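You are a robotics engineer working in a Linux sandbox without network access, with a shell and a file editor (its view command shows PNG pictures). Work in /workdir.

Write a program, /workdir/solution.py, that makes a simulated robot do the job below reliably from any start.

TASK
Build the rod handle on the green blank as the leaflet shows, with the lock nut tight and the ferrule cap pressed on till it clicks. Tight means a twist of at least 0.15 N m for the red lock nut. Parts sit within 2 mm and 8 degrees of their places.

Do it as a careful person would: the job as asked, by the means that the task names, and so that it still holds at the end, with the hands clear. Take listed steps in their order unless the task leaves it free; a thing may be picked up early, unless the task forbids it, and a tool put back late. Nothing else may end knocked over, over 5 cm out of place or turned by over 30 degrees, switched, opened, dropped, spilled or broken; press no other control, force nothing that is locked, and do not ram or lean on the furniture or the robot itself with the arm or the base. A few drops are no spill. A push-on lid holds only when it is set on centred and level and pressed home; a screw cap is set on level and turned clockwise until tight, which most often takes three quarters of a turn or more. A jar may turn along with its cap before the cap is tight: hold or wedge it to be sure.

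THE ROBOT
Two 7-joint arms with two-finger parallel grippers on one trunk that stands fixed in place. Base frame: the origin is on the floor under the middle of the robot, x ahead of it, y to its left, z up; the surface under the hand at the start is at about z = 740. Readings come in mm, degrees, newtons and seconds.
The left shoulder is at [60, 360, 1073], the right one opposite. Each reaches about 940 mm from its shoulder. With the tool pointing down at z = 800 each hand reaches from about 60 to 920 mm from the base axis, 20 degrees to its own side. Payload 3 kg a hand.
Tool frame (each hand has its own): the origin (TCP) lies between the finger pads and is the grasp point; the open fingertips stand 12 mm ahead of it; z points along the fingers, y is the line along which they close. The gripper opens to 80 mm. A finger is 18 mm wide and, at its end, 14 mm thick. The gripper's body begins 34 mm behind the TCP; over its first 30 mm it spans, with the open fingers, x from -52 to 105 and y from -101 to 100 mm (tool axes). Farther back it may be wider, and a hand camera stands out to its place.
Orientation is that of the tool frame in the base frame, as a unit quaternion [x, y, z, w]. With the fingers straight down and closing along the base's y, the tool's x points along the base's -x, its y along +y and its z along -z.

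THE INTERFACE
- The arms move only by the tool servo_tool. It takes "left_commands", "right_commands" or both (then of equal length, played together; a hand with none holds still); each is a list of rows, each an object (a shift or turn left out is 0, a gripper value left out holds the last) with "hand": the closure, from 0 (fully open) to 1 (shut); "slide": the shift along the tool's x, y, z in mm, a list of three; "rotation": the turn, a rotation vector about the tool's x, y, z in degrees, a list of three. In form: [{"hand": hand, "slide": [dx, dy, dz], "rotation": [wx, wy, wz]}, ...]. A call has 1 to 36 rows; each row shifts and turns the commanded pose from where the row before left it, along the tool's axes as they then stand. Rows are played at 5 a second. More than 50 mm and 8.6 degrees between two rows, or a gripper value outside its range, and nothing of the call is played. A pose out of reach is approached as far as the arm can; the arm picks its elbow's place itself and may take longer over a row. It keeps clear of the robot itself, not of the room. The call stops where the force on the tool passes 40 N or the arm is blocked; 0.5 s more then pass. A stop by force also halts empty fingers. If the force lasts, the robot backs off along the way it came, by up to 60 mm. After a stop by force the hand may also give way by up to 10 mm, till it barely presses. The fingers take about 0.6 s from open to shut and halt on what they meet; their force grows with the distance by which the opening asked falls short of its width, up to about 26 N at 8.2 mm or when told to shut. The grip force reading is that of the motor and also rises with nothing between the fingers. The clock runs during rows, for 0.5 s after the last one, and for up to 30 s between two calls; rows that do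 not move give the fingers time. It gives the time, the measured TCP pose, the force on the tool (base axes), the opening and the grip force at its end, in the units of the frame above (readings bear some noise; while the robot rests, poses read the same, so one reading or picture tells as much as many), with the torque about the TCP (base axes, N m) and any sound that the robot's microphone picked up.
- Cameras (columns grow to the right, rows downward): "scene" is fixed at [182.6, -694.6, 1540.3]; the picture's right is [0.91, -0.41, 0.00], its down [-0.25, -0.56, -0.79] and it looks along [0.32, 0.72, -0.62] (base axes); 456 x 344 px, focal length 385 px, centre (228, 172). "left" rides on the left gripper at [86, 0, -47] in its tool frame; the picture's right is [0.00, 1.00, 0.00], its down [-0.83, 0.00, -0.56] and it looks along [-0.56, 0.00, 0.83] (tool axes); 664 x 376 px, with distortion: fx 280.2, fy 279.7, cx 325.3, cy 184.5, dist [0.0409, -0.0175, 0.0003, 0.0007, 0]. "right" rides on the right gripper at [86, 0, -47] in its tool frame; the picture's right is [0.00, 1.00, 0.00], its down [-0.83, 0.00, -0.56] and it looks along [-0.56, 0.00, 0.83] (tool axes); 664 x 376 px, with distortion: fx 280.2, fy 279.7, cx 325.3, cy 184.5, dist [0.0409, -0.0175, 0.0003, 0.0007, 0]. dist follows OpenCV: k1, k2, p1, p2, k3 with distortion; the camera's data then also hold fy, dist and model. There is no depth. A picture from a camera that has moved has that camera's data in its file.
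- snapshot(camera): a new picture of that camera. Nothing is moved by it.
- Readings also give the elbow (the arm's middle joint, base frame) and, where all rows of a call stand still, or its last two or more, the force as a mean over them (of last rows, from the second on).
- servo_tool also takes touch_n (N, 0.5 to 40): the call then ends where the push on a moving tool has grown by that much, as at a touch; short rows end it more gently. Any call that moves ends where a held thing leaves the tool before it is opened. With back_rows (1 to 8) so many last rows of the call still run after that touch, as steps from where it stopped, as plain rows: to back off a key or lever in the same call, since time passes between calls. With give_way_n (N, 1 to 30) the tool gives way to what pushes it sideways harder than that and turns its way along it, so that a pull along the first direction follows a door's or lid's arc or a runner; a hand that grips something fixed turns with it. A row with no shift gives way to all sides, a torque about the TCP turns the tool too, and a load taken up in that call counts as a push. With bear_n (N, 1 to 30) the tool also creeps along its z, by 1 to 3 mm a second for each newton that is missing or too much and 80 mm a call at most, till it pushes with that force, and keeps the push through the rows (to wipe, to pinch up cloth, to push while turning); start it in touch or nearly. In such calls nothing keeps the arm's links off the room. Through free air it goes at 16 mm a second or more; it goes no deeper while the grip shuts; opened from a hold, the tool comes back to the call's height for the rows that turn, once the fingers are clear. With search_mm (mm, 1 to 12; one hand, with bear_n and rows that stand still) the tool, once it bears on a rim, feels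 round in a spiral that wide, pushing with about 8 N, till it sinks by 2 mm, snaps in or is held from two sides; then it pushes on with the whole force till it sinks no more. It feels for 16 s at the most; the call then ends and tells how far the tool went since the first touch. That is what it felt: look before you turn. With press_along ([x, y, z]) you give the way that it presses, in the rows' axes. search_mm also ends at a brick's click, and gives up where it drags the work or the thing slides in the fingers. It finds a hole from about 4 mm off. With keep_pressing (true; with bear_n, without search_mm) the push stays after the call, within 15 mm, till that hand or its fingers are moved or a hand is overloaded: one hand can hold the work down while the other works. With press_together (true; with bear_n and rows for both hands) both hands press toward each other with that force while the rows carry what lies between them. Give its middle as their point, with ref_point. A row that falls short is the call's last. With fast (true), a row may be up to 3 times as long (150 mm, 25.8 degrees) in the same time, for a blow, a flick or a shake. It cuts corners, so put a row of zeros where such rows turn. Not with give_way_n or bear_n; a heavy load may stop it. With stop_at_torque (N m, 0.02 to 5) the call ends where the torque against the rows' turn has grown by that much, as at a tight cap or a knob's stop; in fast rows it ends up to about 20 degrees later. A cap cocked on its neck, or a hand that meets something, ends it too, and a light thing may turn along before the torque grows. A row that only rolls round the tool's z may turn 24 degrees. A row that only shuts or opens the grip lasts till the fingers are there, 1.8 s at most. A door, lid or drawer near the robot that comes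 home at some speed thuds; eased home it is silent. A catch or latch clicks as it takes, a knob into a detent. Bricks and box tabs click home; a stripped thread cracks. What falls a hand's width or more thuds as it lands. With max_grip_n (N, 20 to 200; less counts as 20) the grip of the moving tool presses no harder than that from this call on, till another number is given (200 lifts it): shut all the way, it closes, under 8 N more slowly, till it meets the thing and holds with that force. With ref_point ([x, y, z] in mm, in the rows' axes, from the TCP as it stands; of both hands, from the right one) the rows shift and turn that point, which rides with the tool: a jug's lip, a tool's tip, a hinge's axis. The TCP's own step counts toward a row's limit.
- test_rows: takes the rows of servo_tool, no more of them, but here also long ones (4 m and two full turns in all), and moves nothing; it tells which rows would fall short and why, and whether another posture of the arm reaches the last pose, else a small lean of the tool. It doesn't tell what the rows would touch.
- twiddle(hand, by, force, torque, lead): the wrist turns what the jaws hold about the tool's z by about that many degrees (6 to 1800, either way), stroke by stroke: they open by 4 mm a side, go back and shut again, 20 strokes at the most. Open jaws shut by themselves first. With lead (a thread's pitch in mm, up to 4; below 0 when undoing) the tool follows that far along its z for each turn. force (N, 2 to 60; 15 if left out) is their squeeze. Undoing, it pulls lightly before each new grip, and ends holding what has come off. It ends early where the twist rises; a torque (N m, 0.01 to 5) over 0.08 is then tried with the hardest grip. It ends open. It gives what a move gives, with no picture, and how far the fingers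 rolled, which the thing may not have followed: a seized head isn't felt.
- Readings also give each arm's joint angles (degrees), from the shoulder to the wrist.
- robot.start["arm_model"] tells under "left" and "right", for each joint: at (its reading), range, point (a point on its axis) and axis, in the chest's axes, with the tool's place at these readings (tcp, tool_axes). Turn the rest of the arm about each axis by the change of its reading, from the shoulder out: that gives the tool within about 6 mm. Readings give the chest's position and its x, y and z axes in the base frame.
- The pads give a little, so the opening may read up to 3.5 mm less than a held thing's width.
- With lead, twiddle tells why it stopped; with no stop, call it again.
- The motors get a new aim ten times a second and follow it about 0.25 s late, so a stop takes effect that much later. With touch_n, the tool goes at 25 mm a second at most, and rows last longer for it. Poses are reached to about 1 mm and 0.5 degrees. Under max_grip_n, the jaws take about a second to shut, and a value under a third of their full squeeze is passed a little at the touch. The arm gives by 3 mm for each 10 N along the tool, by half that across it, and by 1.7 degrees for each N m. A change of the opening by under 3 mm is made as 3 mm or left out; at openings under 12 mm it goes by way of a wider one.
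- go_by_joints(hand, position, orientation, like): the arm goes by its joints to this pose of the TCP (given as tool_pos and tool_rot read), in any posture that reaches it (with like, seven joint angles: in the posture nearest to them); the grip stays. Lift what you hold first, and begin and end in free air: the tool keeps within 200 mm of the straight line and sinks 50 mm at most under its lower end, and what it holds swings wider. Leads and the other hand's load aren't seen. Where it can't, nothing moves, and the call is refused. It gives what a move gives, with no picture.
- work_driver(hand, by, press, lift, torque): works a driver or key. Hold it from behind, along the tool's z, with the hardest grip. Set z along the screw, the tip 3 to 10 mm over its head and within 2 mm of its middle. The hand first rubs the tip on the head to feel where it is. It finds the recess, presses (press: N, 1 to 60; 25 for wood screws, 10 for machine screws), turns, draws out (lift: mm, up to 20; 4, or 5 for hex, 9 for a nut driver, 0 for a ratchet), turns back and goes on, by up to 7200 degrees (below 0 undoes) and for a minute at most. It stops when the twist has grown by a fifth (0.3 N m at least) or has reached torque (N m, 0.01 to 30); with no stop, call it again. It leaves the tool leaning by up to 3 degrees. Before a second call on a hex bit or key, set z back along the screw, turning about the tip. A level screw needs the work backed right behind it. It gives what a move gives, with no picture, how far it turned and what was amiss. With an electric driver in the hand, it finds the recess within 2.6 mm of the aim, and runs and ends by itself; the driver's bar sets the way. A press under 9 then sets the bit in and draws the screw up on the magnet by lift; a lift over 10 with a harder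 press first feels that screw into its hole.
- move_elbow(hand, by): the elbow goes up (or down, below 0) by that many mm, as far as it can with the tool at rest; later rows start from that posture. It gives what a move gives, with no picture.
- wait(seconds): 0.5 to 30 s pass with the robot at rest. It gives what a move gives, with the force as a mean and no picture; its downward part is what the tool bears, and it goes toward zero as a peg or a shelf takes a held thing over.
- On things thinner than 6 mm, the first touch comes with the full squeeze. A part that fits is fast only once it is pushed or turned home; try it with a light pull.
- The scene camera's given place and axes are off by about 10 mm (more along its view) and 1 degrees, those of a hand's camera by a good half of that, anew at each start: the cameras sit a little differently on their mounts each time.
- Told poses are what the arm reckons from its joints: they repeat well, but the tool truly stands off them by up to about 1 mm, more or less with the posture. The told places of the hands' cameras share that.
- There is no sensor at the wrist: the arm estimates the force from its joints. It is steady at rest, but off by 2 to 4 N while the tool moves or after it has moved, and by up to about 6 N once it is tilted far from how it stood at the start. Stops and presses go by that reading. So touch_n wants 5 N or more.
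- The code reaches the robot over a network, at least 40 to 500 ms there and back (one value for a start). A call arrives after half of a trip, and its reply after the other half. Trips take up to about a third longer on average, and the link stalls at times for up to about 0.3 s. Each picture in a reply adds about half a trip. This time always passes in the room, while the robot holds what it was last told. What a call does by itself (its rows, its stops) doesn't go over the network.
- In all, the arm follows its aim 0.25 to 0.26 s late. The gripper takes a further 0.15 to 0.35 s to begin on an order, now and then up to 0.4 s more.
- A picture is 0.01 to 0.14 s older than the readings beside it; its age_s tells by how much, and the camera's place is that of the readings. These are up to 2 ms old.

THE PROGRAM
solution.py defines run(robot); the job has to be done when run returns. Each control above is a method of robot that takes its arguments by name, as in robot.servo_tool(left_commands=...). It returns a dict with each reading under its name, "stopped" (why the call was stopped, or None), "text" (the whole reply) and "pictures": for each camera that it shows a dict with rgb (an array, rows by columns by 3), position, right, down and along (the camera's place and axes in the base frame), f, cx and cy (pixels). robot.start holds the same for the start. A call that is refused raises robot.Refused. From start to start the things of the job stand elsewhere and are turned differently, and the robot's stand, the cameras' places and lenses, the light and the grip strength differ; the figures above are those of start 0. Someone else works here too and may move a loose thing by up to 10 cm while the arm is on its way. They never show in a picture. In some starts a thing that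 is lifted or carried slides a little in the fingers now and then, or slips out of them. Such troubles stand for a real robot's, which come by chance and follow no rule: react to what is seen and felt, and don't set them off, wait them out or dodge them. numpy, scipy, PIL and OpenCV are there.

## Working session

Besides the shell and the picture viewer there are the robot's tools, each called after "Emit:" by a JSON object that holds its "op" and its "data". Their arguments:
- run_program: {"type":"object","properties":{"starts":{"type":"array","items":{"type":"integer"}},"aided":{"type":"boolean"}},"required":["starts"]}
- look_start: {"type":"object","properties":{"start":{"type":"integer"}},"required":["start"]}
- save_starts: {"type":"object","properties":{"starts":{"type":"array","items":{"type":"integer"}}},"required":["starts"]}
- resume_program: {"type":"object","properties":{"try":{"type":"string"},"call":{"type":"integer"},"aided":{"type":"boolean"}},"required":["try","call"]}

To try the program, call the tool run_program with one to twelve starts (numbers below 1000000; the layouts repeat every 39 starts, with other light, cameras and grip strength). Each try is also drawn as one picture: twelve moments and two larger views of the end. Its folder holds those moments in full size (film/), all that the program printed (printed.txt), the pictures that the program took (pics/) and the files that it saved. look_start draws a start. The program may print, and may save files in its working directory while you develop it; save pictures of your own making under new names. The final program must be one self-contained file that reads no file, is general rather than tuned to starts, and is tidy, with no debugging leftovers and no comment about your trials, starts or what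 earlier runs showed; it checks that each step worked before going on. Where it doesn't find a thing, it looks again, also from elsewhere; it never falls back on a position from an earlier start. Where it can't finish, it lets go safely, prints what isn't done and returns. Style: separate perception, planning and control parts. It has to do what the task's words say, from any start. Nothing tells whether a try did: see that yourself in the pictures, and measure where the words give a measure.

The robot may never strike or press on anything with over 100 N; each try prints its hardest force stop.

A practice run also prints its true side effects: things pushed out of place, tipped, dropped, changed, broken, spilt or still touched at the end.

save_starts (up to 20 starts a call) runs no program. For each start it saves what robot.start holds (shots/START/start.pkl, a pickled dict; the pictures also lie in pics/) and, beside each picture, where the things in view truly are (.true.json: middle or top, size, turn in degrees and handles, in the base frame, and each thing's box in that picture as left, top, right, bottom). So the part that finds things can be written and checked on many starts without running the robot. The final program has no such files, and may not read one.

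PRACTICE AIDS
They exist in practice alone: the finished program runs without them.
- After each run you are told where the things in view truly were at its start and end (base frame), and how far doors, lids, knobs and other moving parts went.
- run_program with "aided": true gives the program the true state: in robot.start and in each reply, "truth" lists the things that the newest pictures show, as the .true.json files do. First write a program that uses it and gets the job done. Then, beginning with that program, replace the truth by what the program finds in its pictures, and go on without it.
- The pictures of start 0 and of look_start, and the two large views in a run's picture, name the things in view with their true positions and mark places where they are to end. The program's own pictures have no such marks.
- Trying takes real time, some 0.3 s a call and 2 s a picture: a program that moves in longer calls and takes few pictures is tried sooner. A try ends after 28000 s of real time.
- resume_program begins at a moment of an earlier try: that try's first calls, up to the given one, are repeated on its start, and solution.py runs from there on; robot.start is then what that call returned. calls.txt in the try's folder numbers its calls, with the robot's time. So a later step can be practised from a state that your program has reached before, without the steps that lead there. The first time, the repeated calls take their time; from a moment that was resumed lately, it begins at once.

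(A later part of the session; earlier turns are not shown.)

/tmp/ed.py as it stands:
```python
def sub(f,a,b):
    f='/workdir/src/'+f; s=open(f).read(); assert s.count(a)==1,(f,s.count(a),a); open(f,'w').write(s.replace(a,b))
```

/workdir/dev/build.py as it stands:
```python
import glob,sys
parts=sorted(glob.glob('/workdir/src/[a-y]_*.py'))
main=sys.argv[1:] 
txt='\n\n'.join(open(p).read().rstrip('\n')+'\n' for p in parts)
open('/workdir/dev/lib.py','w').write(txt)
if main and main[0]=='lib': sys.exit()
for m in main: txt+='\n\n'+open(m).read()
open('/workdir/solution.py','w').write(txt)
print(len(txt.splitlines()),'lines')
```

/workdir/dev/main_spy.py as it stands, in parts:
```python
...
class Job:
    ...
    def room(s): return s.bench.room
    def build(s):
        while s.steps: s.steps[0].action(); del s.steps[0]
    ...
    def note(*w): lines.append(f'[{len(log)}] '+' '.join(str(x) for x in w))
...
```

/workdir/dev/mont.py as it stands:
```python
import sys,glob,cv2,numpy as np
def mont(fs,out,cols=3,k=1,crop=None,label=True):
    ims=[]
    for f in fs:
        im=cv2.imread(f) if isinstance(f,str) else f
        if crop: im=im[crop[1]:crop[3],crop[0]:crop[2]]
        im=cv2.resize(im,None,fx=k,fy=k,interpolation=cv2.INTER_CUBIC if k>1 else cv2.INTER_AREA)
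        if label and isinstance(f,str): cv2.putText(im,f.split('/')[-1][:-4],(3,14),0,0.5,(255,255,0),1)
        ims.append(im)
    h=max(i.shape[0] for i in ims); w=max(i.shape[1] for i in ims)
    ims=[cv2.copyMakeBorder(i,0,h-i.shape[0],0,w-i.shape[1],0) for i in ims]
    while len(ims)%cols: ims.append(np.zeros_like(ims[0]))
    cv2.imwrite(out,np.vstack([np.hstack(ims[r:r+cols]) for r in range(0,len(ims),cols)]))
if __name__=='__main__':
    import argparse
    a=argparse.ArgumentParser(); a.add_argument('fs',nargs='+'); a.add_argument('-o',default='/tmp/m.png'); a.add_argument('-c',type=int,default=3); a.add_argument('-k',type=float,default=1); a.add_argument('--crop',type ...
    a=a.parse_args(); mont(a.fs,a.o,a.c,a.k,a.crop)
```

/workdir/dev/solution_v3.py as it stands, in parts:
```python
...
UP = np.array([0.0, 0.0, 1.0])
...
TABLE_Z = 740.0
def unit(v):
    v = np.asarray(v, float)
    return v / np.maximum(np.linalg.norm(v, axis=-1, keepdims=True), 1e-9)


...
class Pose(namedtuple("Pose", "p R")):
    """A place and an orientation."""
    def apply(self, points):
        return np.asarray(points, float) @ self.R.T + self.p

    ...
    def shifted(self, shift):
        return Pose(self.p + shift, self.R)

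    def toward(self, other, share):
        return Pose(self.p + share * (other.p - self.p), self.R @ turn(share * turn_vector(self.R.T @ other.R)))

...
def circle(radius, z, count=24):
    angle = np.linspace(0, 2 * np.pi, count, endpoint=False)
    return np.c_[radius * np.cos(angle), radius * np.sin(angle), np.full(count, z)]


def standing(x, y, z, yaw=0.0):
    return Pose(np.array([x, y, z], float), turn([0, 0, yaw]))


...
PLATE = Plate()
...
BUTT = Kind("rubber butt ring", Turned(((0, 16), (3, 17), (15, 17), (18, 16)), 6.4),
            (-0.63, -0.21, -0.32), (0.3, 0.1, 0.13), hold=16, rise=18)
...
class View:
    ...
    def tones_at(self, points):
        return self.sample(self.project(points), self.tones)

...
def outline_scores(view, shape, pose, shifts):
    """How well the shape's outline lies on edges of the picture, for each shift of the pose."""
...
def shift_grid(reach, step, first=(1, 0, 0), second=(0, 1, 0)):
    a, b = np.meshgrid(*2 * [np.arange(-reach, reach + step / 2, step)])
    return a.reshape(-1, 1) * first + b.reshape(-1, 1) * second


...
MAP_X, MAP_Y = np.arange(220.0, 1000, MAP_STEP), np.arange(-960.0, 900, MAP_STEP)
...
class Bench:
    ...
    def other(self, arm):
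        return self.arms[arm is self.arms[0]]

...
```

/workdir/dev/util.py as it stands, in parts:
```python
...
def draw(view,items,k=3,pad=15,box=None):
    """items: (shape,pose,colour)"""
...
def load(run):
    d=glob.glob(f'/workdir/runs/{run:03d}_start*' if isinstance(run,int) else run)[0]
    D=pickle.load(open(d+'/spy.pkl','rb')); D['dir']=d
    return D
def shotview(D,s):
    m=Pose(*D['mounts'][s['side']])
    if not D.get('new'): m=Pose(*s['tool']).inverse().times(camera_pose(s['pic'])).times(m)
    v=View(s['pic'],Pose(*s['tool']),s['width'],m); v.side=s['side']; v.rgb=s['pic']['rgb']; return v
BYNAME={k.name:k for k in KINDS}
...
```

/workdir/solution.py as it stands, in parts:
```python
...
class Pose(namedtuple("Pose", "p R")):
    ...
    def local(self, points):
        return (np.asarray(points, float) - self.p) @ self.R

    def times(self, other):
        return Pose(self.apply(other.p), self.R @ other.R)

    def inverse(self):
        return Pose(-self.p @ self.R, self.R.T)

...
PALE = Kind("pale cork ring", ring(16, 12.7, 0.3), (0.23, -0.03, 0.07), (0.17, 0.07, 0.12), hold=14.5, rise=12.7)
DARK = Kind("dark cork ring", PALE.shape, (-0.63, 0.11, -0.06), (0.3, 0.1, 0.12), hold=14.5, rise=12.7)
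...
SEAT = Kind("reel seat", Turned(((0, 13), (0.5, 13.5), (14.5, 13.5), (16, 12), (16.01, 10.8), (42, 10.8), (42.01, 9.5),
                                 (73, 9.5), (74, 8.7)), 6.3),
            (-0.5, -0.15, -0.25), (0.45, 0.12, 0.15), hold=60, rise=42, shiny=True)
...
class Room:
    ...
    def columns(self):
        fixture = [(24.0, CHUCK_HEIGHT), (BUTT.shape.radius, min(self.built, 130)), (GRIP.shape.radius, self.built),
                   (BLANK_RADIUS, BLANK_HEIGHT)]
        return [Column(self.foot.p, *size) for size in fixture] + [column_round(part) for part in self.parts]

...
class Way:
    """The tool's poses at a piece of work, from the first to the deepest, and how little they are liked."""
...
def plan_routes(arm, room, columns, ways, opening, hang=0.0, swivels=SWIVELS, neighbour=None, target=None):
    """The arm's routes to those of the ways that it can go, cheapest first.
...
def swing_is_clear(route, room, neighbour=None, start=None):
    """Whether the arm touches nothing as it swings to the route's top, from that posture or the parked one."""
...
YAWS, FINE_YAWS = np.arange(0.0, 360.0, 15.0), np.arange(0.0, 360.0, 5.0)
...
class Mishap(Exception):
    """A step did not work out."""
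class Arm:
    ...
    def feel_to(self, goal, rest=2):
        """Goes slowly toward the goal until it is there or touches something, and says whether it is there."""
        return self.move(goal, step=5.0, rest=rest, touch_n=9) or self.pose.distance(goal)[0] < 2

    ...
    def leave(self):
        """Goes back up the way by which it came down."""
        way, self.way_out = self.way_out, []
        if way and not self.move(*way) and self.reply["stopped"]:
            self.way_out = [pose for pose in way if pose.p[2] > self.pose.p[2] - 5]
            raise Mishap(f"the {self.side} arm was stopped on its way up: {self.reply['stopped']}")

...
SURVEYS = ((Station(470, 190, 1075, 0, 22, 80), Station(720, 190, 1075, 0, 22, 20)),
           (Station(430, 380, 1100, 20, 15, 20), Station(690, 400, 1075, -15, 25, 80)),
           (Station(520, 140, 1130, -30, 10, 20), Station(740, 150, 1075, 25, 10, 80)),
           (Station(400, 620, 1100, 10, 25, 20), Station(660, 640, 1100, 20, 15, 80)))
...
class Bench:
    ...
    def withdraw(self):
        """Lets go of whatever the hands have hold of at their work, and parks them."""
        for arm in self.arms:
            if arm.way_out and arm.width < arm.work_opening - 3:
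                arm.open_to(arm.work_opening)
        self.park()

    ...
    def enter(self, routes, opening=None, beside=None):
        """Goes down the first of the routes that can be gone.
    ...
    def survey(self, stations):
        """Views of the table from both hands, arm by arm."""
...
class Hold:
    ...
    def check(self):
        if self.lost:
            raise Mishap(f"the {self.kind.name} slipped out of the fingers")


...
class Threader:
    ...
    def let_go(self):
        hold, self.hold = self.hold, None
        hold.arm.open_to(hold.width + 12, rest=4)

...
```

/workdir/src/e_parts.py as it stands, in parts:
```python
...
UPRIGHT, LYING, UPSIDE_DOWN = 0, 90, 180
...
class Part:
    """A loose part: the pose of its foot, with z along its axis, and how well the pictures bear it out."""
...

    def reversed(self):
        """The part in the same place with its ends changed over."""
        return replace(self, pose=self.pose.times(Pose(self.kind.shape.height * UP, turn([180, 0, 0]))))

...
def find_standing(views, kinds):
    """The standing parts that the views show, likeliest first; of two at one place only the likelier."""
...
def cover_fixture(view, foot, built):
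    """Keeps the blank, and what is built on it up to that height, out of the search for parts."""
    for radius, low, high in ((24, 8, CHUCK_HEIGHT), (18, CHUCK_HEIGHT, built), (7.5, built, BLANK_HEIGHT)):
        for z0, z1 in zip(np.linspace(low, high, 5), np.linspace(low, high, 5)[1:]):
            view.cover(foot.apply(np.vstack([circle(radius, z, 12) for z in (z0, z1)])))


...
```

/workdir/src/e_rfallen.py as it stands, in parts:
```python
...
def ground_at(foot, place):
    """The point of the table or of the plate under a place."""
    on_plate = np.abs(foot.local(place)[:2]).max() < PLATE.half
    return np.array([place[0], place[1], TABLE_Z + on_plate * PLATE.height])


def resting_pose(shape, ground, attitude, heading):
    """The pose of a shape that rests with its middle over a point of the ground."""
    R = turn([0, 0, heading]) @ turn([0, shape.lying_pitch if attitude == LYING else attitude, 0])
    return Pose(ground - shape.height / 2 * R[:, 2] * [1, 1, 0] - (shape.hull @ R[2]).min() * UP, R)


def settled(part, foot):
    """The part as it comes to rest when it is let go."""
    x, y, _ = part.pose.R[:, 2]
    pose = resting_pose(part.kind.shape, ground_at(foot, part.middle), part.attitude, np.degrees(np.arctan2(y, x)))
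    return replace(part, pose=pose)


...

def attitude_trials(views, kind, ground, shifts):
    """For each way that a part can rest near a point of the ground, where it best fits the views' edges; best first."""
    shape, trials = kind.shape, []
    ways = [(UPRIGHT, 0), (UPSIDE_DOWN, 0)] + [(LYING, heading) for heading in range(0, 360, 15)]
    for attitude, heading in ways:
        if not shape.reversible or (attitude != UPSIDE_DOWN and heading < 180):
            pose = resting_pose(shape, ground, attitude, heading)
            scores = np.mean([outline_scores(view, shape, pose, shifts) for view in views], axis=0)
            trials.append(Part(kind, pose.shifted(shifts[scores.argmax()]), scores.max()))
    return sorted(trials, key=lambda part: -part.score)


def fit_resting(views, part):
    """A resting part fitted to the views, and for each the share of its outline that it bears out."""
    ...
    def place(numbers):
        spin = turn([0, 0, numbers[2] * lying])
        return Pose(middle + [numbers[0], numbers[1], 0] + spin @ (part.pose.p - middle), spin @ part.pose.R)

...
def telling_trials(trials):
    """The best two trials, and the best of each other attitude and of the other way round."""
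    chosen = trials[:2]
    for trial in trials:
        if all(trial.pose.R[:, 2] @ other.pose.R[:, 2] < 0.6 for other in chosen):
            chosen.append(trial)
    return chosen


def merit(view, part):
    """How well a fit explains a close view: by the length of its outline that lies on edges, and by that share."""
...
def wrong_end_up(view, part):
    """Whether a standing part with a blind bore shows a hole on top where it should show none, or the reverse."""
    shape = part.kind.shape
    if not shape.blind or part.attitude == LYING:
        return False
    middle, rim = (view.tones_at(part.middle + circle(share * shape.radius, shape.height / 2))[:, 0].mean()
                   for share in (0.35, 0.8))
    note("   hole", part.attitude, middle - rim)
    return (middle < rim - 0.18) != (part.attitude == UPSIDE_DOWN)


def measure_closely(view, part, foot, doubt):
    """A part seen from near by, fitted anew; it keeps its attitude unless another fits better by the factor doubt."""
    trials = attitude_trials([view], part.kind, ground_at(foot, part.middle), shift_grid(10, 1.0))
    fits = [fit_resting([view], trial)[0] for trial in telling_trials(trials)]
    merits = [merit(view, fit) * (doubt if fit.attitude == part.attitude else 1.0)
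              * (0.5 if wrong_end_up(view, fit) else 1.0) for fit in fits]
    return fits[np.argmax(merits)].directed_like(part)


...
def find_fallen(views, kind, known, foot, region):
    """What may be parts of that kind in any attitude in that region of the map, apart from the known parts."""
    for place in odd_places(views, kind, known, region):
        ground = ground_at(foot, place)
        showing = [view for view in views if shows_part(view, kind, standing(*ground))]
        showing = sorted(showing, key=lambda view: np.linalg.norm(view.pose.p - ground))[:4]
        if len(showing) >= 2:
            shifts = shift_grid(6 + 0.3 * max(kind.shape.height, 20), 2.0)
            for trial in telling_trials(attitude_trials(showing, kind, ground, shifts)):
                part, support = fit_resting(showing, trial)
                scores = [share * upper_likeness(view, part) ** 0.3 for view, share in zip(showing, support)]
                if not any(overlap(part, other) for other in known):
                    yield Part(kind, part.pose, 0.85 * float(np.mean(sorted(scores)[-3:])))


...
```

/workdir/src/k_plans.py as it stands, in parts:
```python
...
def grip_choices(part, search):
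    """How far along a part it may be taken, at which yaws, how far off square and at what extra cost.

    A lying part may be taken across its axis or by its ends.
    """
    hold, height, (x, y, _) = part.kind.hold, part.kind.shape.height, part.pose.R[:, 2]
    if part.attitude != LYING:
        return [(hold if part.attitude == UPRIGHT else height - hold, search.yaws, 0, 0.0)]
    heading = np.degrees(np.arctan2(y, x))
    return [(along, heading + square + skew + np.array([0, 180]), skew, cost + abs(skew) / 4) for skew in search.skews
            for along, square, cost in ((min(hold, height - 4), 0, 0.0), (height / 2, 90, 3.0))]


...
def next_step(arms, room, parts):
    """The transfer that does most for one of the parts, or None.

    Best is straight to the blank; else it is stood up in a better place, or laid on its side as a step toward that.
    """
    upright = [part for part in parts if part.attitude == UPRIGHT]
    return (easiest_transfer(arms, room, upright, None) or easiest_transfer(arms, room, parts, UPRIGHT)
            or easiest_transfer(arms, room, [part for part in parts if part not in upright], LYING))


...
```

```bash
cd /workdir && cat dev/util.py dev/w_odd.py dev/main_spy.py; sed -n 1,80p runs/040_start433/notes.txt | cut -c1-220
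```

```text
import sys,pickle,glob,json,time
sys.path.insert(0,'/workdir/dev')
from lib import *
from mont import mont
np.set_printoptions(precision=2,suppress=True,linewidth=200)
def toolpose(r,side): return Pose(np.array(r[side+'_tool_pos'],float),Rotation.from_quat(r[side+'_tool_rot']).as_matrix())
AS_TOLD=Pose(np.zeros(3),np.eye(3))
def mkview(side,r,pic,mount=AS_TOLD):
    v=View(pic,toolpose(r,side),r[side+'_width'],toolpose(r,side).inverse().times(camera_pose(pic)).times(mount)); v.side=side; v.rgb=pic['rgb']; return v
def truth(start):
    d={}
    T=json.load(open(f'/workdir/shots/{start%39}/pics/000_scene.true.json'))['things']
    return T
def draw(view,items,k=3,pad=15,box=None):
    """items: (shape,pose,colour)"""
    P=[view.project(pose.apply(seen_outline(view,sh,pose)[0])) for sh,pose,c in items]
    allp=np.vstack(P)
    if box is None:
        if len(allp)==0: return np.zeros((10,10,3),np.uint8)
        x0,y0=np.maximum(allp.min(0)-pad,0).astype(int); x1,y1=np.minimum(allp.max(0)+pad,view.size).astype(int)
    else: x0,y0,x1,y1=box
    im=cv2.resize(np.ascontiguousarray(view.rgb[y0:y1,x0:x1,::-1]),None,fx=k,fy=k,interpolation=cv2.INTER_CUBIC)
    for p,(sh,pose,c) in zip(P,items):
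        for u in p: cv2.circle(im,tuple(np.round(((u-[x0,y0]+0.5)*k-0.5)*16).astype(int)),12,c,-1,cv2.LINE_AA,4)
    return im
def mkviews(items,mount=AS_TOLD):
    """items: (side,reply,pic) of one side; uses a constant camera-in-tool"""
    vs=[mkview(*i,mount) for i in items]
    L=[v.tool.inverse().times(v.told) for v in vs]
    C=Pose(np.mean([l.p for l in L],0),Rotation.from_matrix([l.R for l in L]).mean().as_matrix())
    for v in vs: v.tool=v.told.times(C.inverse())
    return vs
NAMES={'rubber butt ring':'butt','pale cork ring':'pale','dark cork ring':'dark','gold trim ring':'trim','reel seat':'seat','sliding hood':'hood','tapered fore grip':'grip','winding check':'check','red lock nut':'nut','yellow ferrule cap':'cap'}
def calibrated(run,s):
    st,shots,log=pickle.load(open(f'/workdir/runs/0{run}_start{s}/survey.pkl','rb')); C=pickle.load(open('/workdir/dev/cal.pkl','rb')); out=[]
    for sd in('left','right'):
        vs=mkviews([(side,r,pic) for tag,side,r,pic in shots if side==sd],C[s,sd][0]); out.append(vs)
    return out,C[s,'left'][1],st
def true_parts(s):
    T={}
    for cam in('scene','left','right'):
        for t in json.load(open(f'/workdir/shots/{s%39}/pics/000_{cam}.true.json'))['things']:
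            if t['name'] in NAMES: T[tuple(t['centre'])]=NAMES[t['name']]
    return [(k,np.array(c[:2])) for c,k in T.items()]
CALRUNS=((13,0),(13,1),(14,2),(14,3),(14,4),(14,5),(14,8),(14,11))
KN=dict(zip('butt pale dark trim seat hood nut grip check cap'.split(),KINDS)); NK={v.name:k for k,v in KN.items()}
def report(parts,T,tag=''):
    ok=[];bad=[];left=list(T)
    for p in parts:
        m=[t for t in left if t[0]==NK[p.kind.name] and np.linalg.norm(t[1]-p.pose.p[:2])<7]
        if m: left=[t for t in left if t is not m[0]]; ok.append((round(p.score,2),m[0][0],round(float(np.linalg.norm(m[0][1]-p.pose.p[:2])),1)))
        else: bad.append((round(p.score,2),NK[p.kind.name],*map(int,p.pose.p[:2])))
    print(tag,'low',sorted(ok)[:3],'maxerr',max([o[2] for o in ok]+[0]),'false',bad[:4],'MISSED' if left else '',left or '')
class FakeRobot:
    def __init__(s,st): s.start=st
def fake_arms(st):
    arms=Bench(FakeRobot(st)).arms
    for a in arms: a.joints=a.parked_joints
    return arms
def layout(s):
    st=pickle.load(open(f'/workdir/shots/{s}/start.pkl','rb'))
    foot,bd=pickle.load(open('/workdir/dev/layouts.pkl','rb'))[s]
    vs=[mkview(sd,st,st['pictures'][sd]) for sd in('left','right')]
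    plate,score=max((find_plate(v) for v in vs),key=lambda r:r[1])
    if score>0.45: foot=Pose(plate.p*[1,1,0]+740*UP,plate.R)
    full=np.zeros((len(MAP_X),len(MAP_Y)),bool); o=int((-720-MAP_Y[0])/2); full[:bd.shape[0],o:o+bd.shape[1]]=bd
    room=Room(foot,full); room.parts=[Part(KN[k],standing(*c,740),1) for k,c in true_parts(s)]
    return room,fake_arms(st)
def yawtilt(R):
    z=R[:,2]; yaw=np.degrees(np.arctan2(-R[0,1],R[1,1])); return round(yaw),round(np.degrees(np.arctan2(-(z@turn([0,0,yaw])[:,0]),-z[2])))
def load(run):
    d=glob.glob(f'/workdir/runs/{run:03d}_start*' if isinstance(run,int) else run)[0]
    D=pickle.load(open(d+'/spy.pkl','rb')); D['dir']=d
    return D
def shotview(D,s):
    m=Pose(*D['mounts'][s['side']])
    if not D.get('new'): m=Pose(*s['tool']).inverse().times(camera_pose(s['pic'])).times(m)
    v=View(s['pic'],Pose(*s['tool']),s['width'],m); v.side=s['side']; v.rgb=s['pic']['rgb']; return v
BYNAME={k.name:k for k in KINDS}
def track(D,name,a,b):
    last=None
    for i in range(a,min(b,len(D['log']))):
        n,k,r=D['log'][i]
        T=[(t['centre'],t['tilt']) for t in r.get('truth',[]) if name in t['name']]
        if T!=last or r.get('stopped') or r.get('heard'): print(i+1,n,r.get('time_s'),T,(r.get('stopped') or '')[:90],r.get('heard') or '')
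        last=T
def true_at(D,call,name,near):
    T=[t for t in D['log'][call-1][2].get('truth',[]) if t['name']==name]
    return min(T,key=lambda t:np.linalg.norm(np.array(t['centre'])-near),default=None)
def cycles(D):
    """groups of shots: pick_up looks followed by thread looks"""
    out=[]
    for s in D['shots']:
        if s['tag'] not in('pick_up','thread'): continue
        if s['tag']=='pick_up' and (not out or out[-1][-1]['tag']=='thread' or s['line']<=out[-1][-1]['line']): out.append([])
        out[-1].append(s)
    return out
import lib; lib.note=lambda *a: None
def work(job):
    global grip_choices
    rng=np.random.default_rng(int(abs(job.arms[0].pose.p).sum()*10))
    plain=np.linalg.norm(job.arms[0].pose.p-[621.4, 255.5, 1180.2])<1
    T=job.t; real=T.thread; done=set(); odd=[]; full=grip_choices; pick=T.pick_up
    def grip_choices(part,search):
        c=full(part,search)
        if not odd or part.attitude!=LYING: return c
        return [c[odd[0] if part.kind is not SEAT else 8]] if len(c)>2 else []
    def pick_up(tr):
        was=list(odd)
        if tr.part.attitude==LYING: odd.clear()
        ok=pick(tr)
        if tr.part.attitude==LYING: note('ODD' if was else 'lying',was,tr.part.kind.name,'to',tr.attitude,ok,T.hold and (T.hold.width,T.hold.pose.R[:,2]))
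        return ok
    def thread():
        n=len(job.steps); kind=T.hold.kind; odd.clear()
        if plain or n in done or rng.uniform()>(0.3 if kind in (PALE,DARK) else 0.75):
            done.add(n); return real()
        done.add(n); arm=T.hold.arm
        for _ in range(8):
            spot=np.array([rng.uniform(500,650),arm.sign*rng.uniform(100,380),TABLE_Z+rng.uniform(60,100)])
            routes=plan_routes(arm,job.room,job.room.columns(),[Way([Pose(spot,tool_axes(y,t))],rng.uniform(0,3)) for y in YAWS for t in (72,80)],50.0,70.0)
            routes=[r for r in routes if r.leeway>25]
            if routes:
                job.bench.enter(routes,opening=0.0); T.let_go(); odd.append(int(rng.choice([1,1,3,6,7,8,9]))); note('DROP',kind.name,spot,odd); raise Mishap('drop')
        return real()
    T.thread=thread; T.pick_up=pick_up
    try: job.build()
    finally:
        job.bench.withdraw(); job.bench.survey(SURVEYS[0])
        print('tilts',{t['name'][-9:]:t['tilt'] for n,k,r in job.log[-12:] for t in r.get('truth',[]) if t['tilt']>4})
def yaw_tilt(R):
    z=R[:,2]; yaw=np.degrees(np.arctan2(-R[0,1],R[1,1])); return round(yaw),round(np.degrees(np.arctan2(-(z@turn([0,0,yaw])[:,0]),-z[2])))
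real_run=run
class Job:
    def __init__(s,robot): s.bench=Bench(robot); s.arms=s.bench.arms; s.t=Threader(s.bench); s.steps=leaflet_steps(s.bench,s.t)
    @property
    def room(s): return s.bench.room
    def build(s):
        while s.steps: s.steps[0].action(); del s.steps[0]
def run(robot):
    import pickle,sys,traceback,time
    np.set_printoptions(precision=1,suppress=True,linewidth=200)
    log=[]; shots=[]; lines=[]
    global note
    def note(*w): lines.append(f'[{len(log)}] '+' '.join(str(x) for x in w))
    saved=pickle.load(open(RESUME,'rb')) if globals().get('RESUME') else None
    class Spy:
        start=saved['start'] if saved else robot.start; Refused=robot.Refused
        def __getattr__(s,n):
            def f(**k):
                try: r=getattr(robot,n)(**k)
                except robot.Refused as e: note('refused',n,str(e)[:200]); raise
                if n=='snapshot': s.pic=r['pictures'][k['camera']]
                log.append((n,k,{a:b for a,b in r.items() if a not in('pictures',)}))
                if 'leant' in r.get('text',''): note('LEANT',[l for l in r['text'].split('\n') if 'leant' in l])
                return r
            return f
    spy=Spy(); job=Job(spy); look=Arm.look
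    if saved:
        r=robot.wait(seconds=0.5)
        for a in job.arms: a.read(r); a.aim=a.pose; a.mount=Pose(*saved['mounts'][a.side]); job.bench.feet[a]=Pose(*saved['feet'][a.side])
    job.saved=saved; job.spy=spy; job.log=log
    def spied(arm):
        v=look(arm); f=sys._getframe(1)
        loc={k:(tuple(x) if isinstance(x,Pose) else x.name if isinstance(x,Kind) else (x.kind.name,tuple(x.pose)) if isinstance(x,(Part,Hold)) else x) for k,x in f.f_locals.items() if isinstance(x,(Pose,Kind,Part,Hold,float))}
        shots.append(dict(call=len(log),tag=f.f_code.co_name,line=f.f_lineno,side=arm.side,pic=spy.pic,tool=tuple(v.tool),width=arm.width,step=job.steps[0].name if job.steps else '',built=job.room.built if job.room else 0,loc=loc))
        return v
    Arm.look=spied
    t=time.process_time()
    try:
        work(job)
    except Exception:
        note(traceback.format_exc())
    print('left',len(job.steps),'calls',len(log),'pics',len(shots),'cpu',round(time.process_time()-t),'touches',sum('touch at' in l for l in lines),[l[:90] for l in lines if 'MISHAP' in l or 'Traceback' in l or 'failed' in l or 'LEANT' in l][:5])
    open('notes.txt','w').write('\n'.join(lines)+'\n')
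    pickle.dump(dict(new=1,start=dict(spy.start),shots=shots,log=log,feet={k.side:tuple(v) for k,v in job.bench.feet.items()},mounts={a.side:tuple(a.mount) for a in job.arms}),open('spy.pkl','wb'))
def restore(job,done):
    b=job.bench; foot=b.feet[job.arms[0]].toward(b.feet[job.arms[1]],0.5)
    vs=[View(s['pic'],Pose(*s['tool']),s['width'],Pose(*job.saved['mounts'][s['side']])) for s in job.saved['shots'][:4]]
    b.room=Room(foot,find_backdrop(vs,foot))
    for k in LEAFLET_ORDER[:done]: b.room.built+=k.rise
    job.steps=job.steps[1+done+(done>11):]
[30] plate 0.8979635675645683
[39] left [ 4.4 -3.1 -2.5] [ 665.  -130.1  740. ] [94. 69. 82.]
[48] right [ 3.2 -1.8  7.6] [ 665.5 -130.2  740. ] [85. 61. 80.]
[48] parts 14 of 14 [] []
[50] rubber butt ring 0 right cost 5.5 leeway 17 (145, 48)
[51]    seen 0 [-1.2  0.3  0. ] 0.69
[54]    again [-0.2  0.2  0. ] 0.66
[56]    grip [-0.8  0.6 -0.1] 30.8
[60] DROP rubber butt ring [ 554.7 -142.7  824.9] [1]
[60] MISHAP drop
[70] parts 14 of 14 [] [('rubber butt ring', 0, array([ 601.3, -156.8,  749. ]), 0.4)]
[73]    lead-in [0.2] 0.5516193
[77] rubber butt ring 0 left cost 9.7 leeway 1 (180, 36)
[78]    seen 0 [-0.6  0.2  0. ] 0.23
[78] MISHAP the rubber butt ring was no longer there
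[87] parts 13 of 14 ['rubber butt ring'] []
[94] parts 14 of 14 ['rubber butt ring'] [('rubber butt ring', 0, array([ 602.5, -155.9,  749. ]), np.float64(0.31))]
[101] parts 13 of 14 ['rubber butt ring'] []
[108] parts 13 of 14 ['rubber butt ring'] []
[120]    inspect None
[120] MISHAP no rubber butt ring was found within reach
[129] parts 14 of 14 ['rubber butt ring'] [('rubber butt ring', 0, array([ 602.4, -156. ,  749. ]), np.float64(0.3))]
[136] parts 13 of 14 ['rubber butt ring'] []
[143] parts 13 of 14 ['rubber butt ring'] []
[150] parts 13 of 14 ['rubber butt ring'] []
[162]    inspect None
[162] MISHAP no rubber butt ring was found within reach
[171] parts 13 of 14 ['rubber butt ring'] []
[178] parts 13 of 14 ['rubber butt ring'] []
[185] parts 13 of 14 ['rubber butt ring'] []
[192] parts 13 of 14 ['rubber butt ring'] []
[204]    inspect None
[204] MISHAP no rubber butt ring was found within reach
[213] parts 13 of 14 ['rubber butt ring'] []
[220] parts 13 of 14 ['rubber butt ring'] []
[227] parts 14 of 14 ['rubber butt ring'] [('rubber butt ring', 0, array([ 602.2, -156.2,  749. ]), np.float64(0.32))]
[234] parts 14 of 14 ['rubber butt ring'] [('rubber butt ring', 0, array([ 602.2, -156.2,  749. ]), np.float64(0.32))]
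[246]    inspect None
[246] MISHAP no rubber butt ring was found within reach
[255] parts 13 of 14 ['rubber butt ring'] []
[262] parts 14 of 14 ['rubber butt ring'] [('rubber butt ring', 0, array([ 602.1, -156.1,  749. ]), np.float64(0.3))]
[269] parts 14 of 14 ['rubber butt ring'] [('rubber butt ring', 0, array([ 601.7, -155.9,  749. ]), np.float64(0.3))]
[276] parts 13 of 14 ['rubber butt ring'] []
[288]    inspect None
[288] MISHAP no rubber butt ring was found within reach
[297] Traceback (most recent call last):
  File "solution.py", line 2266, in run
    work(job)
    ~~~~^^^^^
  File "solution.py", line 2308, in work
    try: job.build()
         ~~~~~~~~~^^
  File "solution.py", line 2234, in build
    while s.steps: s.steps[0].action(); del s.steps[0]
                   ~~~~~~~~~~~~~~~~~^^
  File "solution.py", line 2067, in put_on
    if self.advance(to_do):
       ~~~~~~~~~~~~^^^^^^^
  File "solution.py", line 2050, in advance
    raise Mishap(f"no {kind.name} was found within reach")
<run_path>.Mishap: no rubber butt ring was found within reach
```

```bash
cd /workdir && cat /tmp/ed.py; cat > /tmp/e1.py <<'EOF'
import sys; sys.path.insert(0,'/tmp')
from ed import sub
sub('src/e_parts.py','''    def reversed(self):
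''','''    @property
    def leans(self):
        """Whether it stands aslant."""
        return self.attitude != LYING and abs(self.pose.R[2, 2]) < np.cos(np.radians(10))

    def reversed(self):
''')
sub('src/e_rfallen.py','''def settled(part, foot):
''','''def leaning_poses(shape, foot, place):
    """The poses in which a shape leans with one end on the plate's edge, as near to a place as that allows."""
    out = max((*foot.R.T[:2], *-foot.R.T[:2]), key=lambda out: out @ (place - foot.p))
    edge, heading = foot.p + PLATE.half * out + PLATE.height * UP, np.degrees(np.arctan2(out[1], out[0]))
    for attitude, (_, radius) in ((UPRIGHT, shape.profile[0]), (UPSIDE_DOWN, shape.profile[-1])):
        for lean in range(15, 45, 5):
            pose = resting_pose(shape, np.r_[place[:2], TABLE_Z], attitude + lean, heading)
            normal = pose.R[:, 2] * np.sign(pose.R[2, 2])
            if 2 * radius * (normal @ out) > PLATE.height and not (shape.reversible and attitude == UPSIDE_DOWN):
                yield pose.shifted(out * ((edge - pose.apply(shape.hull)) @ normal).max() / (normal @ out))


def settled(part, foot):
''')
sub('src/e_rfallen.py','''def attitude_trials(views, kind, ground, shifts):
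    """For each way that a part can rest near a point of the ground, where it best fits the views' edges; best first."""
    shape, trials = kind.shape, []
    ways = [(UPRIGHT, 0), (UPSIDE_DOWN, 0)] + [(LYING, heading) for heading in range(0, 360, 15)]
    for attitude, heading in ways:
        if not shape.reversible or (attitude != UPSIDE_DOWN and heading < 180):
            pose = resting_pose(shape, ground, attitude, heading)
            scores = np.mean([outline_scores(view, shape, pose, shifts) for view in views], axis=0)
            trials.append(Part(kind, pose.shifted(shifts[scores.argmax()]), scores.max()))
    return sorted(trials, key=lambda part: -part.score)
''','''def attitude_trials(views, kind, foot, place, shifts):
    """For each way that a part can rest near a place, where it best fits the views' edges; best first."""
    shape, trials = kind.shape, []
    ways = [(UPRIGHT, 0), (UPSIDE_DOWN, 0)] + [(LYING, heading) for heading in range(0, 360, 15)]
    guesses = [(resting_pose(shape, ground_at(foot, place), attitude, heading), shifts) for attitude, heading in ways
               if not shape.reversible or (attitude != UPSIDE_DOWN and heading < 180)]
    for pose in leaning_poses(shape, foot, place):
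        if np.linalg.norm((Part(kind, pose).middle - place)[:2]) < shifts.max():
            guesses.append((pose, shifts[np.abs(shifts @ unit(pose.R[:, 2] * [1, 1, 0])) < 1.5]))
    for pose, steps in guesses:
        scores = np.mean([outline_scores(view, shape, pose, steps) for view in views], axis=0)
        trials.append(Part(kind, pose.shifted(steps[scores.argmax()]), scores.max()))
    return sorted(trials, key=lambda part: -part.score)
''')
sub('src/e_rfallen.py','''    """The best two trials, and the best of each other attitude and of the other way round."""
    chosen = trials[:2]
    for trial in trials:
        if all(trial.pose.R[:, 2] @ other.pose.R[:, 2] < 0.6 for other in chosen):
''','''    """The best two trials, and the best of each other attitude and of the other way round."""
    chosen = trials[:2]
    for trial in trials:
        if all(trial.pose.R[:, 2] @ other.pose.R[:, 2] < 0.6 or trial.leans != other.leans for other in chosen):
''')
sub('src/e_rfallen.py','''    middle, rim = (view.tones_at(part.middle + circle(share * shape.radius, shape.height / 2))[:, 0].mean()
                   for share in (0.35, 0.8))
''','''    top = shape.height if part.attitude == UPRIGHT else 0.0
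    middle, rim = (view.tones_at(part.pose.apply(circle(share * shape.radius, top)))[:, 0].mean()
                   for share in (0.35, 0.8))
''')
sub('src/e_rfallen.py','''    trials = attitude_trials([view], part.kind, ground_at(foot, part.middle), shift_grid(10, 1.0))
    fits = [fit_resting([view], trial)[0] for trial in telling_trials(trials)]
    merits = [merit(view, fit) * (doubt if fit.attitude == part.attitude else 1.0)
''','''    trials = attitude_trials([view], part.kind, foot, part.middle, shift_grid(10, 1.0))
    fits = [fit_resting([view], trial)[0] for trial in telling_trials(trials)]
    merits = [merit(view, fit) * (doubt if (fit.attitude, fit.leans) == (part.attitude, part.leans) else 1.0)
''')
sub('src/e_rfallen.py','attitude_trials(showing, kind, ground, shifts)','attitude_trials(showing, kind, foot, place, shifts)')
sub('src/k_plans.py','''    A lying part may be taken across its axis or by its ends.
    """
    hold, height, (x, y, _) = part.kind.hold, part.kind.shape.height, part.pose.R[:, 2]
    if part.attitude != LYING:
        return [(hold if part.attitude == UPRIGHT else height - hold, search.yaws, 0, 0.0)]
    heading = np.degrees(np.arctan2(y, x))
''','''    A leaning part is taken across its axis; a lying part may also be taken by its ends.
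    """
    hold, height, (x, y, _) = part.kind.hold, part.kind.shape.height, part.pose.R[:, 2]
    heading = np.degrees(np.arctan2(y, x))
    if part.attitude != LYING:
        yaws = heading + np.add.outer([0, 180], search.skews).ravel() if part.leans else search.yaws
        return [(hold if part.attitude == UPRIGHT else height - hold, yaws, 0, 0.0)]
''')
sub('src/k_plans.py','upright = [part for part in parts if part.attitude == UPRIGHT]','upright = [part for part in parts if part.attitude == UPRIGHT and not part.leans]')
EOF
python3 /tmp/e1.py && python3 dev/build.py lib && grep -n "def shift_grid" -A6 src/*.py
cat > /tmp/l1.py <<'EOF'
from util import *
D=load('/workdir/runs/040_start433')
foot=Pose(*D['feet']['left']).toward(Pose(*D['feet']['right']),0.5)
print(foot)
for s in D['shots'][20:36]: print(s['call'],s['tag'],s['side'])
print([t for t in D['log'][77][2].get('truth',[]) if 'butt' in t['name']], [t for t in D['log'][66][2].get('truth',[]) if 'butt' in t['name']])
s=[s for s in D['shots'] if s['tag']=='look_closely'][1]
v=shotview(D,s)
part=Part(BUTT,standing(601.3,-156.8,740))
tr=attitude_trials([v],BUTT,foot,part.middle,shift_grid(10,1.0))
for t in telling_trials(tr):
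    f=fit_resting([v],t)[0]; print(t.pose.R[:,2],round(t.score,2),f.middle,round(f.score,2),round(merit(v,f),2))
p=measure_closely(v,part,foot,1.05); print(p.middle,p.pose.R[:,2],p.score)
cv2.imwrite('/tmp/a.png',draw(v,[(BUTT.shape,p.pose,(0,0,255))],k=6,pad=25))
sv=[shotview(D,s) for s in D['shots'] if s['tag']=='survey' and 60<s['call']<=70]
for x in sv: cover_fixture(x,foot,26)
reg=np.hypot(MAP_X[:,None]-604,MAP_Y+157)<30
for f in find_fallen(sv,BUTT,[],foot,reg): print(f.middle,f.pose.R[:,2],round(f.score,2))
print([(f.middle,round(f.score,2)) for f in find_standing(sv,[BUTT])])
EOF
dev/py /tmp/l1.py
```

```text
def sub(f,a,b):
    f='/workdir/src/'+f; s=open(f).read(); assert s.count(a)==1,(f,s.count(a),a); open(f,'w').write(s.replace(a,b))
Pose(p=array([ 665.23, -130.17,  740.  ]), R=array([[ 1., -0.,  0.],
       [ 0.,  1.,  0.],
       [ 0.,  0.,  1.]]))
44 calibrate right
46 calibrate right
51 look_closely right
54 close_on right
65 survey left
66 survey right
68 survey left
69 survey right
73 stands_on_its_head right
78 look_closely left
82 survey left
83 survey right
85 survey left
86 survey right
89 survey left
90 survey right
[{'name': 'rubber butt ring', 'centre': [604.0, -157.0, 755.0], 'size': [34.0, 34.0, 18.0], 'yaw': 27.0, 'tilt': 156, 'foot_top_z': [738.0, 772.0]}] [{'name': 'rubber butt ring', 'centre': [604.0, -157.0, 755.0], 'size': [34.0, 34.0, 18.0], 'yaw': 27.0, 'tilt': 156, 'foot_top_z': [738.0, 772.0]}]Traceback (most recent call last):
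  File "/tmp/e1.py", line 3, in <module>
    sub('src/e_parts.py','''    def reversed(self):
    ~~~^^^^^^^^^^^^^^^^^^^^^^^^^^^^^^^^^^^^^^^^^^^^
    ''','''    @property
    ^^^^^^^^^^^^^^^^^^^^
    ...<4 lines>...
        def reversed(self):
        ^^^^^^^^^^^^^^^^^^^
    ''')
    ^^^^
  File "/tmp/ed.py", line 2, in sub
    f='/workdir/src/'+f; s=open(f).read(); assert s.count(a)==1,(f,s.count(a),a); open(f,'w').write(s.replace(a,b))
                           ~~~~^^^
FileNotFoundError: [Errno 2] No such file or directory: '/workdir/src/src/e_parts.py'
Traceback (most recent call last):
  File "/tmp/l1.py", line 10, in <module>
    tr=attitude_trials([v],BUTT,foot,part.middle,shift_grid(10,1.0))
TypeError: attitude_trials() takes 4 positional arguments but 5 were given
```

```bash
cd /workdir && sed -i "s#sub('src/#sub('#" /tmp/e1.py && python3 /tmp/e1.py && python3 dev/build.py lib && grep -n "def shift_grid" -A6 src/*.py; dev/py /tmp/l1.py | tail -n +20
```

```text
src/c_view.py:164:def shift_grid(reach, step, first=(1, 0, 0), second=(0, 1, 0)):
src/c_view.py-165-    a, b = np.meshgrid(*2 * [np.arange(-reach, reach + step / 2, step)])
src/c_view.py-166-    return a.reshape(-1, 1) * first + b.reshape(-1, 1) * second
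src/c_view.py-167-
src/c_view.py-168-
src/c_view.py-169-def fit_outlines(sightings, place, spread, reaches=(3.0, 2.0, 1.5), start=None):
src/c_view.py-170-    """Fits numbers so that outlines fall on the edges of pictures.
[{'name': 'rubber butt ring', 'centre': [604.0, -157.0, 755.0], 'size': [34.0, 34.0, 18.0], 'yaw': 27.0, 'tilt': 156, 'foot_top_z': [738.0, 772.0]}] [{'name': 'rubber butt ring', 'centre': [604.0, -157.0, 755.0], 'size': [34.0, 34.0, 18.0], 'yaw': 27.0, 'tilt': 156, 'foot_top_z': [738.0, 772.0]}]
[-0.42 -0.    0.91] 0.83 [ 603.79 -156.99  754.92] 0.66 6.37
[-0.5  -0.    0.87] 0.69 [ 603.69 -156.93  755.79] 0.49 4.71
[0. 0. 1.] 0.44 [ 600.68 -156.58  749.  ] 0.23 2.17
[0.26 0.97 0.  ] 0.44 [ 607.6  -151.14  757.  ] 0.22 1.6
[-0.71  0.71  0.  ] 0.33 [ 605.36 -158.97  757.  ] 0.25 2.11
[1. 0. 0.] 0.32 [ 610.78 -163.37  757.  ] 0.27 2.05
[ 603.79 -156.99  754.92] [-0.42 -0.    0.91] 0.6573577326099456
[ 604.2  -156.9   754.92] [-0.42 -0.    0.91] 0.61
[ 604.24 -156.48  755.79] [-0.5  -0.    0.87] 0.49
[ 602.31 -156.29  749.  ] [0. 0. 1.] 0.34
[ 603.77 -154.3   757.  ] [0.02 1.   0.  ] 0.29
[ 604.2  -155.45  757.  ] [ 1.   -0.01  0.  ] 0.26
[ 603.82 -155.43  757.  ] [-0.97  0.24  0.  ] 0.27
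[(array([ 602.24, -156.21,  749.  ]), 0.43), (array([ 767.74, -526.45,  749.  ]), 0.32), (array([ 833.24, -375.3 ,  749.  ]), 0.3)]
```

```bash
cd /workdir && cat > /tmp/l2.py <<'EOF'
from util import *
import os
n=m=0
for d in sorted(glob.glob('/workdir/runs/0[234]*_start*')):
    if not os.path.exists(d+'/spy.pkl'): continue
    try: D=load(d)
    except Exception as e: continue
    if not D.get('new') or len(D['feet'])<2: continue
    foot=Pose(*D['feet']['left']).toward(Pose(*D['feet']['right']),0.5)
    for s in D['shots']:
        if s['tag']!='look_closely' or 'part' not in s['loc']: continue
        name,pose=s['loc']['part']; part=Part(BYNAME[name],Pose(*pose)); n+=1
        L=[p for p in leaning_poses(part.kind.shape,foot,part.middle) if np.linalg.norm((Part(part.kind,p).middle-part.middle)[:2])<10]
        if L:
            m+=1; v=shotview(D,s); p=measure_closely(v,part,foot,1.05); print(d[-12:],s['call'],name,foot.local(part.middle),len(L),p.attitude,p.leans,round(p.score,2))
print(n,m)
EOF
dev/py /tmp/l2.py
cat > dev/w_lean.py <<'EOF'
def work(job):
    rng=np.random.default_rng(int(abs(job.arms[0].pose.p).sum()*10))
    T=job.t; real=T.thread; done=set()
    def thread():
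        n=len(job.steps); hold=T.hold; kind=hold.kind; arm=hold.arm; room=job.room
        if n in done or kind is SEAT or rng.uniform()>(0.25 if kind in (PALE,DARK) else 0.8):
            done.add(n); return real()
        done.add(n)
        for _ in range(10):
            out=np.array([(-1,0,0),(-1,0,0),(0,1,0),(0,-1,0),(1,0,0)][rng.integers(5)],float)
            spot=room.foot.p+out*(PLATE.half+rng.uniform(0.15,0.55)*kind.shape.radius)+np.cross(UP,out)*rng.uniform(-42,42)+(PLATE.height+1.5)*UP
            ends=[standing(*spot,y).times(hold.pose.inverse()) for y in YAWS]
            routes=plan_routes(arm,room,room.columns(),[Way([e.shifted(60*UP),e]) for e in ends],2*kind.shape.radius+14,20.0)
            routes=[r for r in routes if r.leeway>0.5 and swing_is_clear(r,room)]
            if routes:
                route=job.bench.enter(routes,opening=0.0); hold.check(); arm.feel_to(route.work[-1]); T.let_go(); arm.leave()
                note('DROP',kind.name,room.foot.local(spot),[(t['centre'],t['tilt']) for t in arm.reply.get('truth',[]) if t['name']==kind.name and np.linalg.norm(t['centre']-spot)<40]); raise Mishap('drop')
        return real()
    T.thread=thread
    try: job.build()
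    finally:
        job.bench.withdraw(); job.bench.survey(SURVEYS[0])
        print('tilts',{t['name'][-9:]:t['tilt'] for n,k,r in job.log[-12:] for t in r.get('truth',[]) if t['tilt']>4})
EOF
python3 dev/build.py dev/main_spy.py dev/w_lean.py
```

```text
/026_start47 172 pale cork ring [-77.29  56.73   6.35] 1 0 False 0.74
/030_start77 132 pale cork ring [-74.05  71.01   6.35] 2 0 False 0.72
040_start421 254 reel seat [-90.64  70.84  37.  ] 1 0 False 0.69
040_start421 275 sliding hood [61.03 73.09  6.5 ] 2 0 False 0.72
040_start433 78 rubber butt ring [-64.03 -26.48   9.  ] 6 0 True 0.66
293 5
2324 lines
```

Emit:
{"op": "run_program", "data": {"starts": [433,444], "aided": true}}

```text
start 433: the program ran to its end; ended at 1825 s after 840 calls; force stops 0; side effects: none; picture: runs/041_start433/film.png
truly, at the start (base frame, mm): rubber butt ring middle [820.0, -48.0, 749.0], turned 76.0 degrees; pale cork ring middle [550.0, -188.0, 746.0], turned -60.0 degrees; dark cork ring middle [624.0, 244.0, 746.0], turned 110.0 degrees; pale cork ring middle [615.0, -18.0, 746.0], turned 19.0 degrees; pale cork ring middle [789.0, 203.0, 746.0], turned -45.0 degrees; dark cork ring middle [646.0, 79.0, 746.0], turned 17.0 degrees; pale cork ring middle [582.0, 48.0, 746.0], turned -17.0 degrees; gold trim ring middle [744.0, 69.0, 744.0], turned -61.0 degrees; reel seat middle [752.0, -483.0, 777.0], turned 61.0 degrees; sliding hood middle [758.0, -197.0, 747.0], turned -31.0 degrees; tapered fore grip middle [840.0, -378.0, 757.0], turned -57.0 degrees; winding check middle [780.0, -299.0, 744.0], turned -135.0 degrees; red lock nut middle [549.0, -129.0, 746.0], turned 8.0 degrees; yellow ferrule cap middle [590.0, -362.0, 749.0], turned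 -126.0 degrees
truly, at the end (base frame, mm): rubber butt ring middle [665.0, -130.0, 775.0], turned 58.0 degrees; pale cork ring middle [665.0, -130.0, 815.0], turned -77.0 degrees; dark cork ring middle [665.0, -130.0, 841.0], turned 66.0 degrees; pale cork ring middle [665.0, -130.0, 828.0], turned 37.0 degrees; pale cork ring middle [665.0, -130.0, 853.0], turned -94.0 degrees; dark cork ring middle [665.0, -130.0, 803.0], turned 2.0 degrees; pale cork ring middle [665.0, -130.0, 790.0], turned -24.0 degrees; gold trim ring middle [665.0, -130.0, 864.0], turned 74.0 degrees; reel seat middle [665.0, -130.0, 905.0], turned 43.0 degrees; sliding hood middle [665.0, -130.0, 916.0], turned 114.0 degrees; tapered fore grip middle [665.0, -130.0, 959.0], turned -57.0 degrees; winding check middle [665.0, -130.0, 980.0], turned -18.0 degrees; red lock nut middle [665.0, -130.0, 929.0], turned -47.0 degrees; yellow ferrule cap middle [665.0, -130.0, 1008.0], turned -107.0 degrees
Putting on the rubber butt ring: drop.
Putting on the gold trim ring: the left arm did not get down to its work: stopped in row 4 (left hand): the held thing left the tool; the commanded pose is now the measured one.
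Putting on the sliding hood: drop.
Putting on the red lock nut: drop.
The lock nut is down its thread and stands a twist of 0.43 N m.
Putting on the tapered fore grip: drop.
Putting on the winding check: drop.
Putting on the yellow ferrule cap: drop.
Putting on the yellow ferrule cap: the right arm was stopped on its way up: stopped in row 6 (right hand): the held thing left the tool; the commanded pose is now the measured one.
tilts {}
left 0 calls 840 pics 235 cpu 155 touches 2 ['[62] MISHAP drop', '[257] MISHAP the left arm did not get down to its work: stopped in row 4 (left hand): the ', '[322] MISHAP drop', '[386] MISHAP drop', '[665] MISHAP drop']

start 444: the program ran to its end; ended at 2747 s after 1167 calls; force stops 0; side effects: none; picture: runs/041_start444/film.png
truly, at the start (base frame, mm): rubber butt ring middle [537.0, -51.0, 749.0], turned -16.0 degrees; pale cork ring middle [558.0, 254.0, 746.0], turned -147.0 degrees; dark cork ring middle [636.0, 265.0, 746.0], turned 75.0 degrees; pale cork ring middle [597.0, 334.0, 746.0], turned -107.0 degrees; pale cork ring middle [430.0, 309.0, 746.0], turned 2.0 degrees; dark cork ring middle [726.0, 180.0, 746.0], turned -124.0 degrees; pale cork ring middle [617.0, 27.0, 746.0], turned 9.0 degrees; gold trim ring middle [749.0, 274.0, 744.0], turned -127.0 degrees; reel seat middle [699.0, 20.0, 777.0], turned 10.0 degrees; sliding hood middle [782.0, 79.0, 747.0], turned -87.0 degrees; tapered fore grip middle [402.0, -30.0, 757.0], turned -109.0 degrees; winding check middle [616.0, -44.0, 744.0], turned 51.0 degrees; red lock nut middle [590.0, -145.0, 746.0], turned -3.0 degrees; yellow ferrule cap middle [455.0, 61.0, 749.0], turned 18.0 degrees
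truly, at the end (base frame, mm): rubber butt ring middle [615.0, 120.0, 775.0], turned 43.0 degrees; pale cork ring middle [615.0, 120.0, 790.0], turned -163.0 degrees; dark cork ring middle [615.0, 120.0, 841.0], turned 167.0 degrees; pale cork ring middle [615.0, 120.0, 828.0], turned 150.0 degrees; pale cork ring middle [615.0, 120.0, 815.0], turned -38.0 degrees; dark cork ring middle [615.0, 120.0, 803.0], turned -146.0 degrees; pale cork ring middle [615.0, 120.0, 853.0], turned -175.0 degrees; gold trim ring middle [615.0, 120.0, 864.0], turned -59.0 degrees; reel seat middle [615.0, 120.0, 905.0], turned -22.0 degrees; sliding hood middle [615.0, 120.0, 916.0], turned 42.0 degrees; tapered fore grip middle [615.0, 120.0, 959.0], turned -108.0 degrees; winding check middle [615.0, 120.0, 980.0], turned 51.0 degrees; red lock nut middle [615.0, 120.0, 929.0], turned -45.0 degrees; yellow ferrule cap middle [615.0, 120.0, 1008.0], turned 8.0 degrees
Putting on the rubber butt ring: drop.
Putting on the dark cork ring: drop.
Putting on the pale cork ring: drop.
Putting on the pale cork ring: drop.
Putting on the pale cork ring: no pale cork ring was found within reach.
Putting on the pale cork ring: drop.
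Putting on the pale cork ring: no pale cork ring was found within reach.
Putting on the pale cork ring: no pale cork ring was found within reach.
Putting on the pale cork ring: no pale cork ring was found within reach.
Putting on the gold trim ring: the gold trim ring was no longer there.
Putting on the gold trim ring: drop.
Putting on the sliding hood: drop.
Putting on the red lock nut: drop.
The lock nut is down its thread and stands a twist of 0.19 N m.
Putting on the tapered fore grip: drop.
Putting on the tapered fore grip: the tapered fore grip was no longer there.
Putting on the yellow ferrule cap: drop.
tilts {}
left 0 calls 1167 pics 359 cpu 331 touches 0 ['[62] MISHAP drop', '[167] MISHAP drop', '[216] MISHAP drop', '[266] MISHAP drop', '[377] MISHAP no pale cork ring was found within reach']
```

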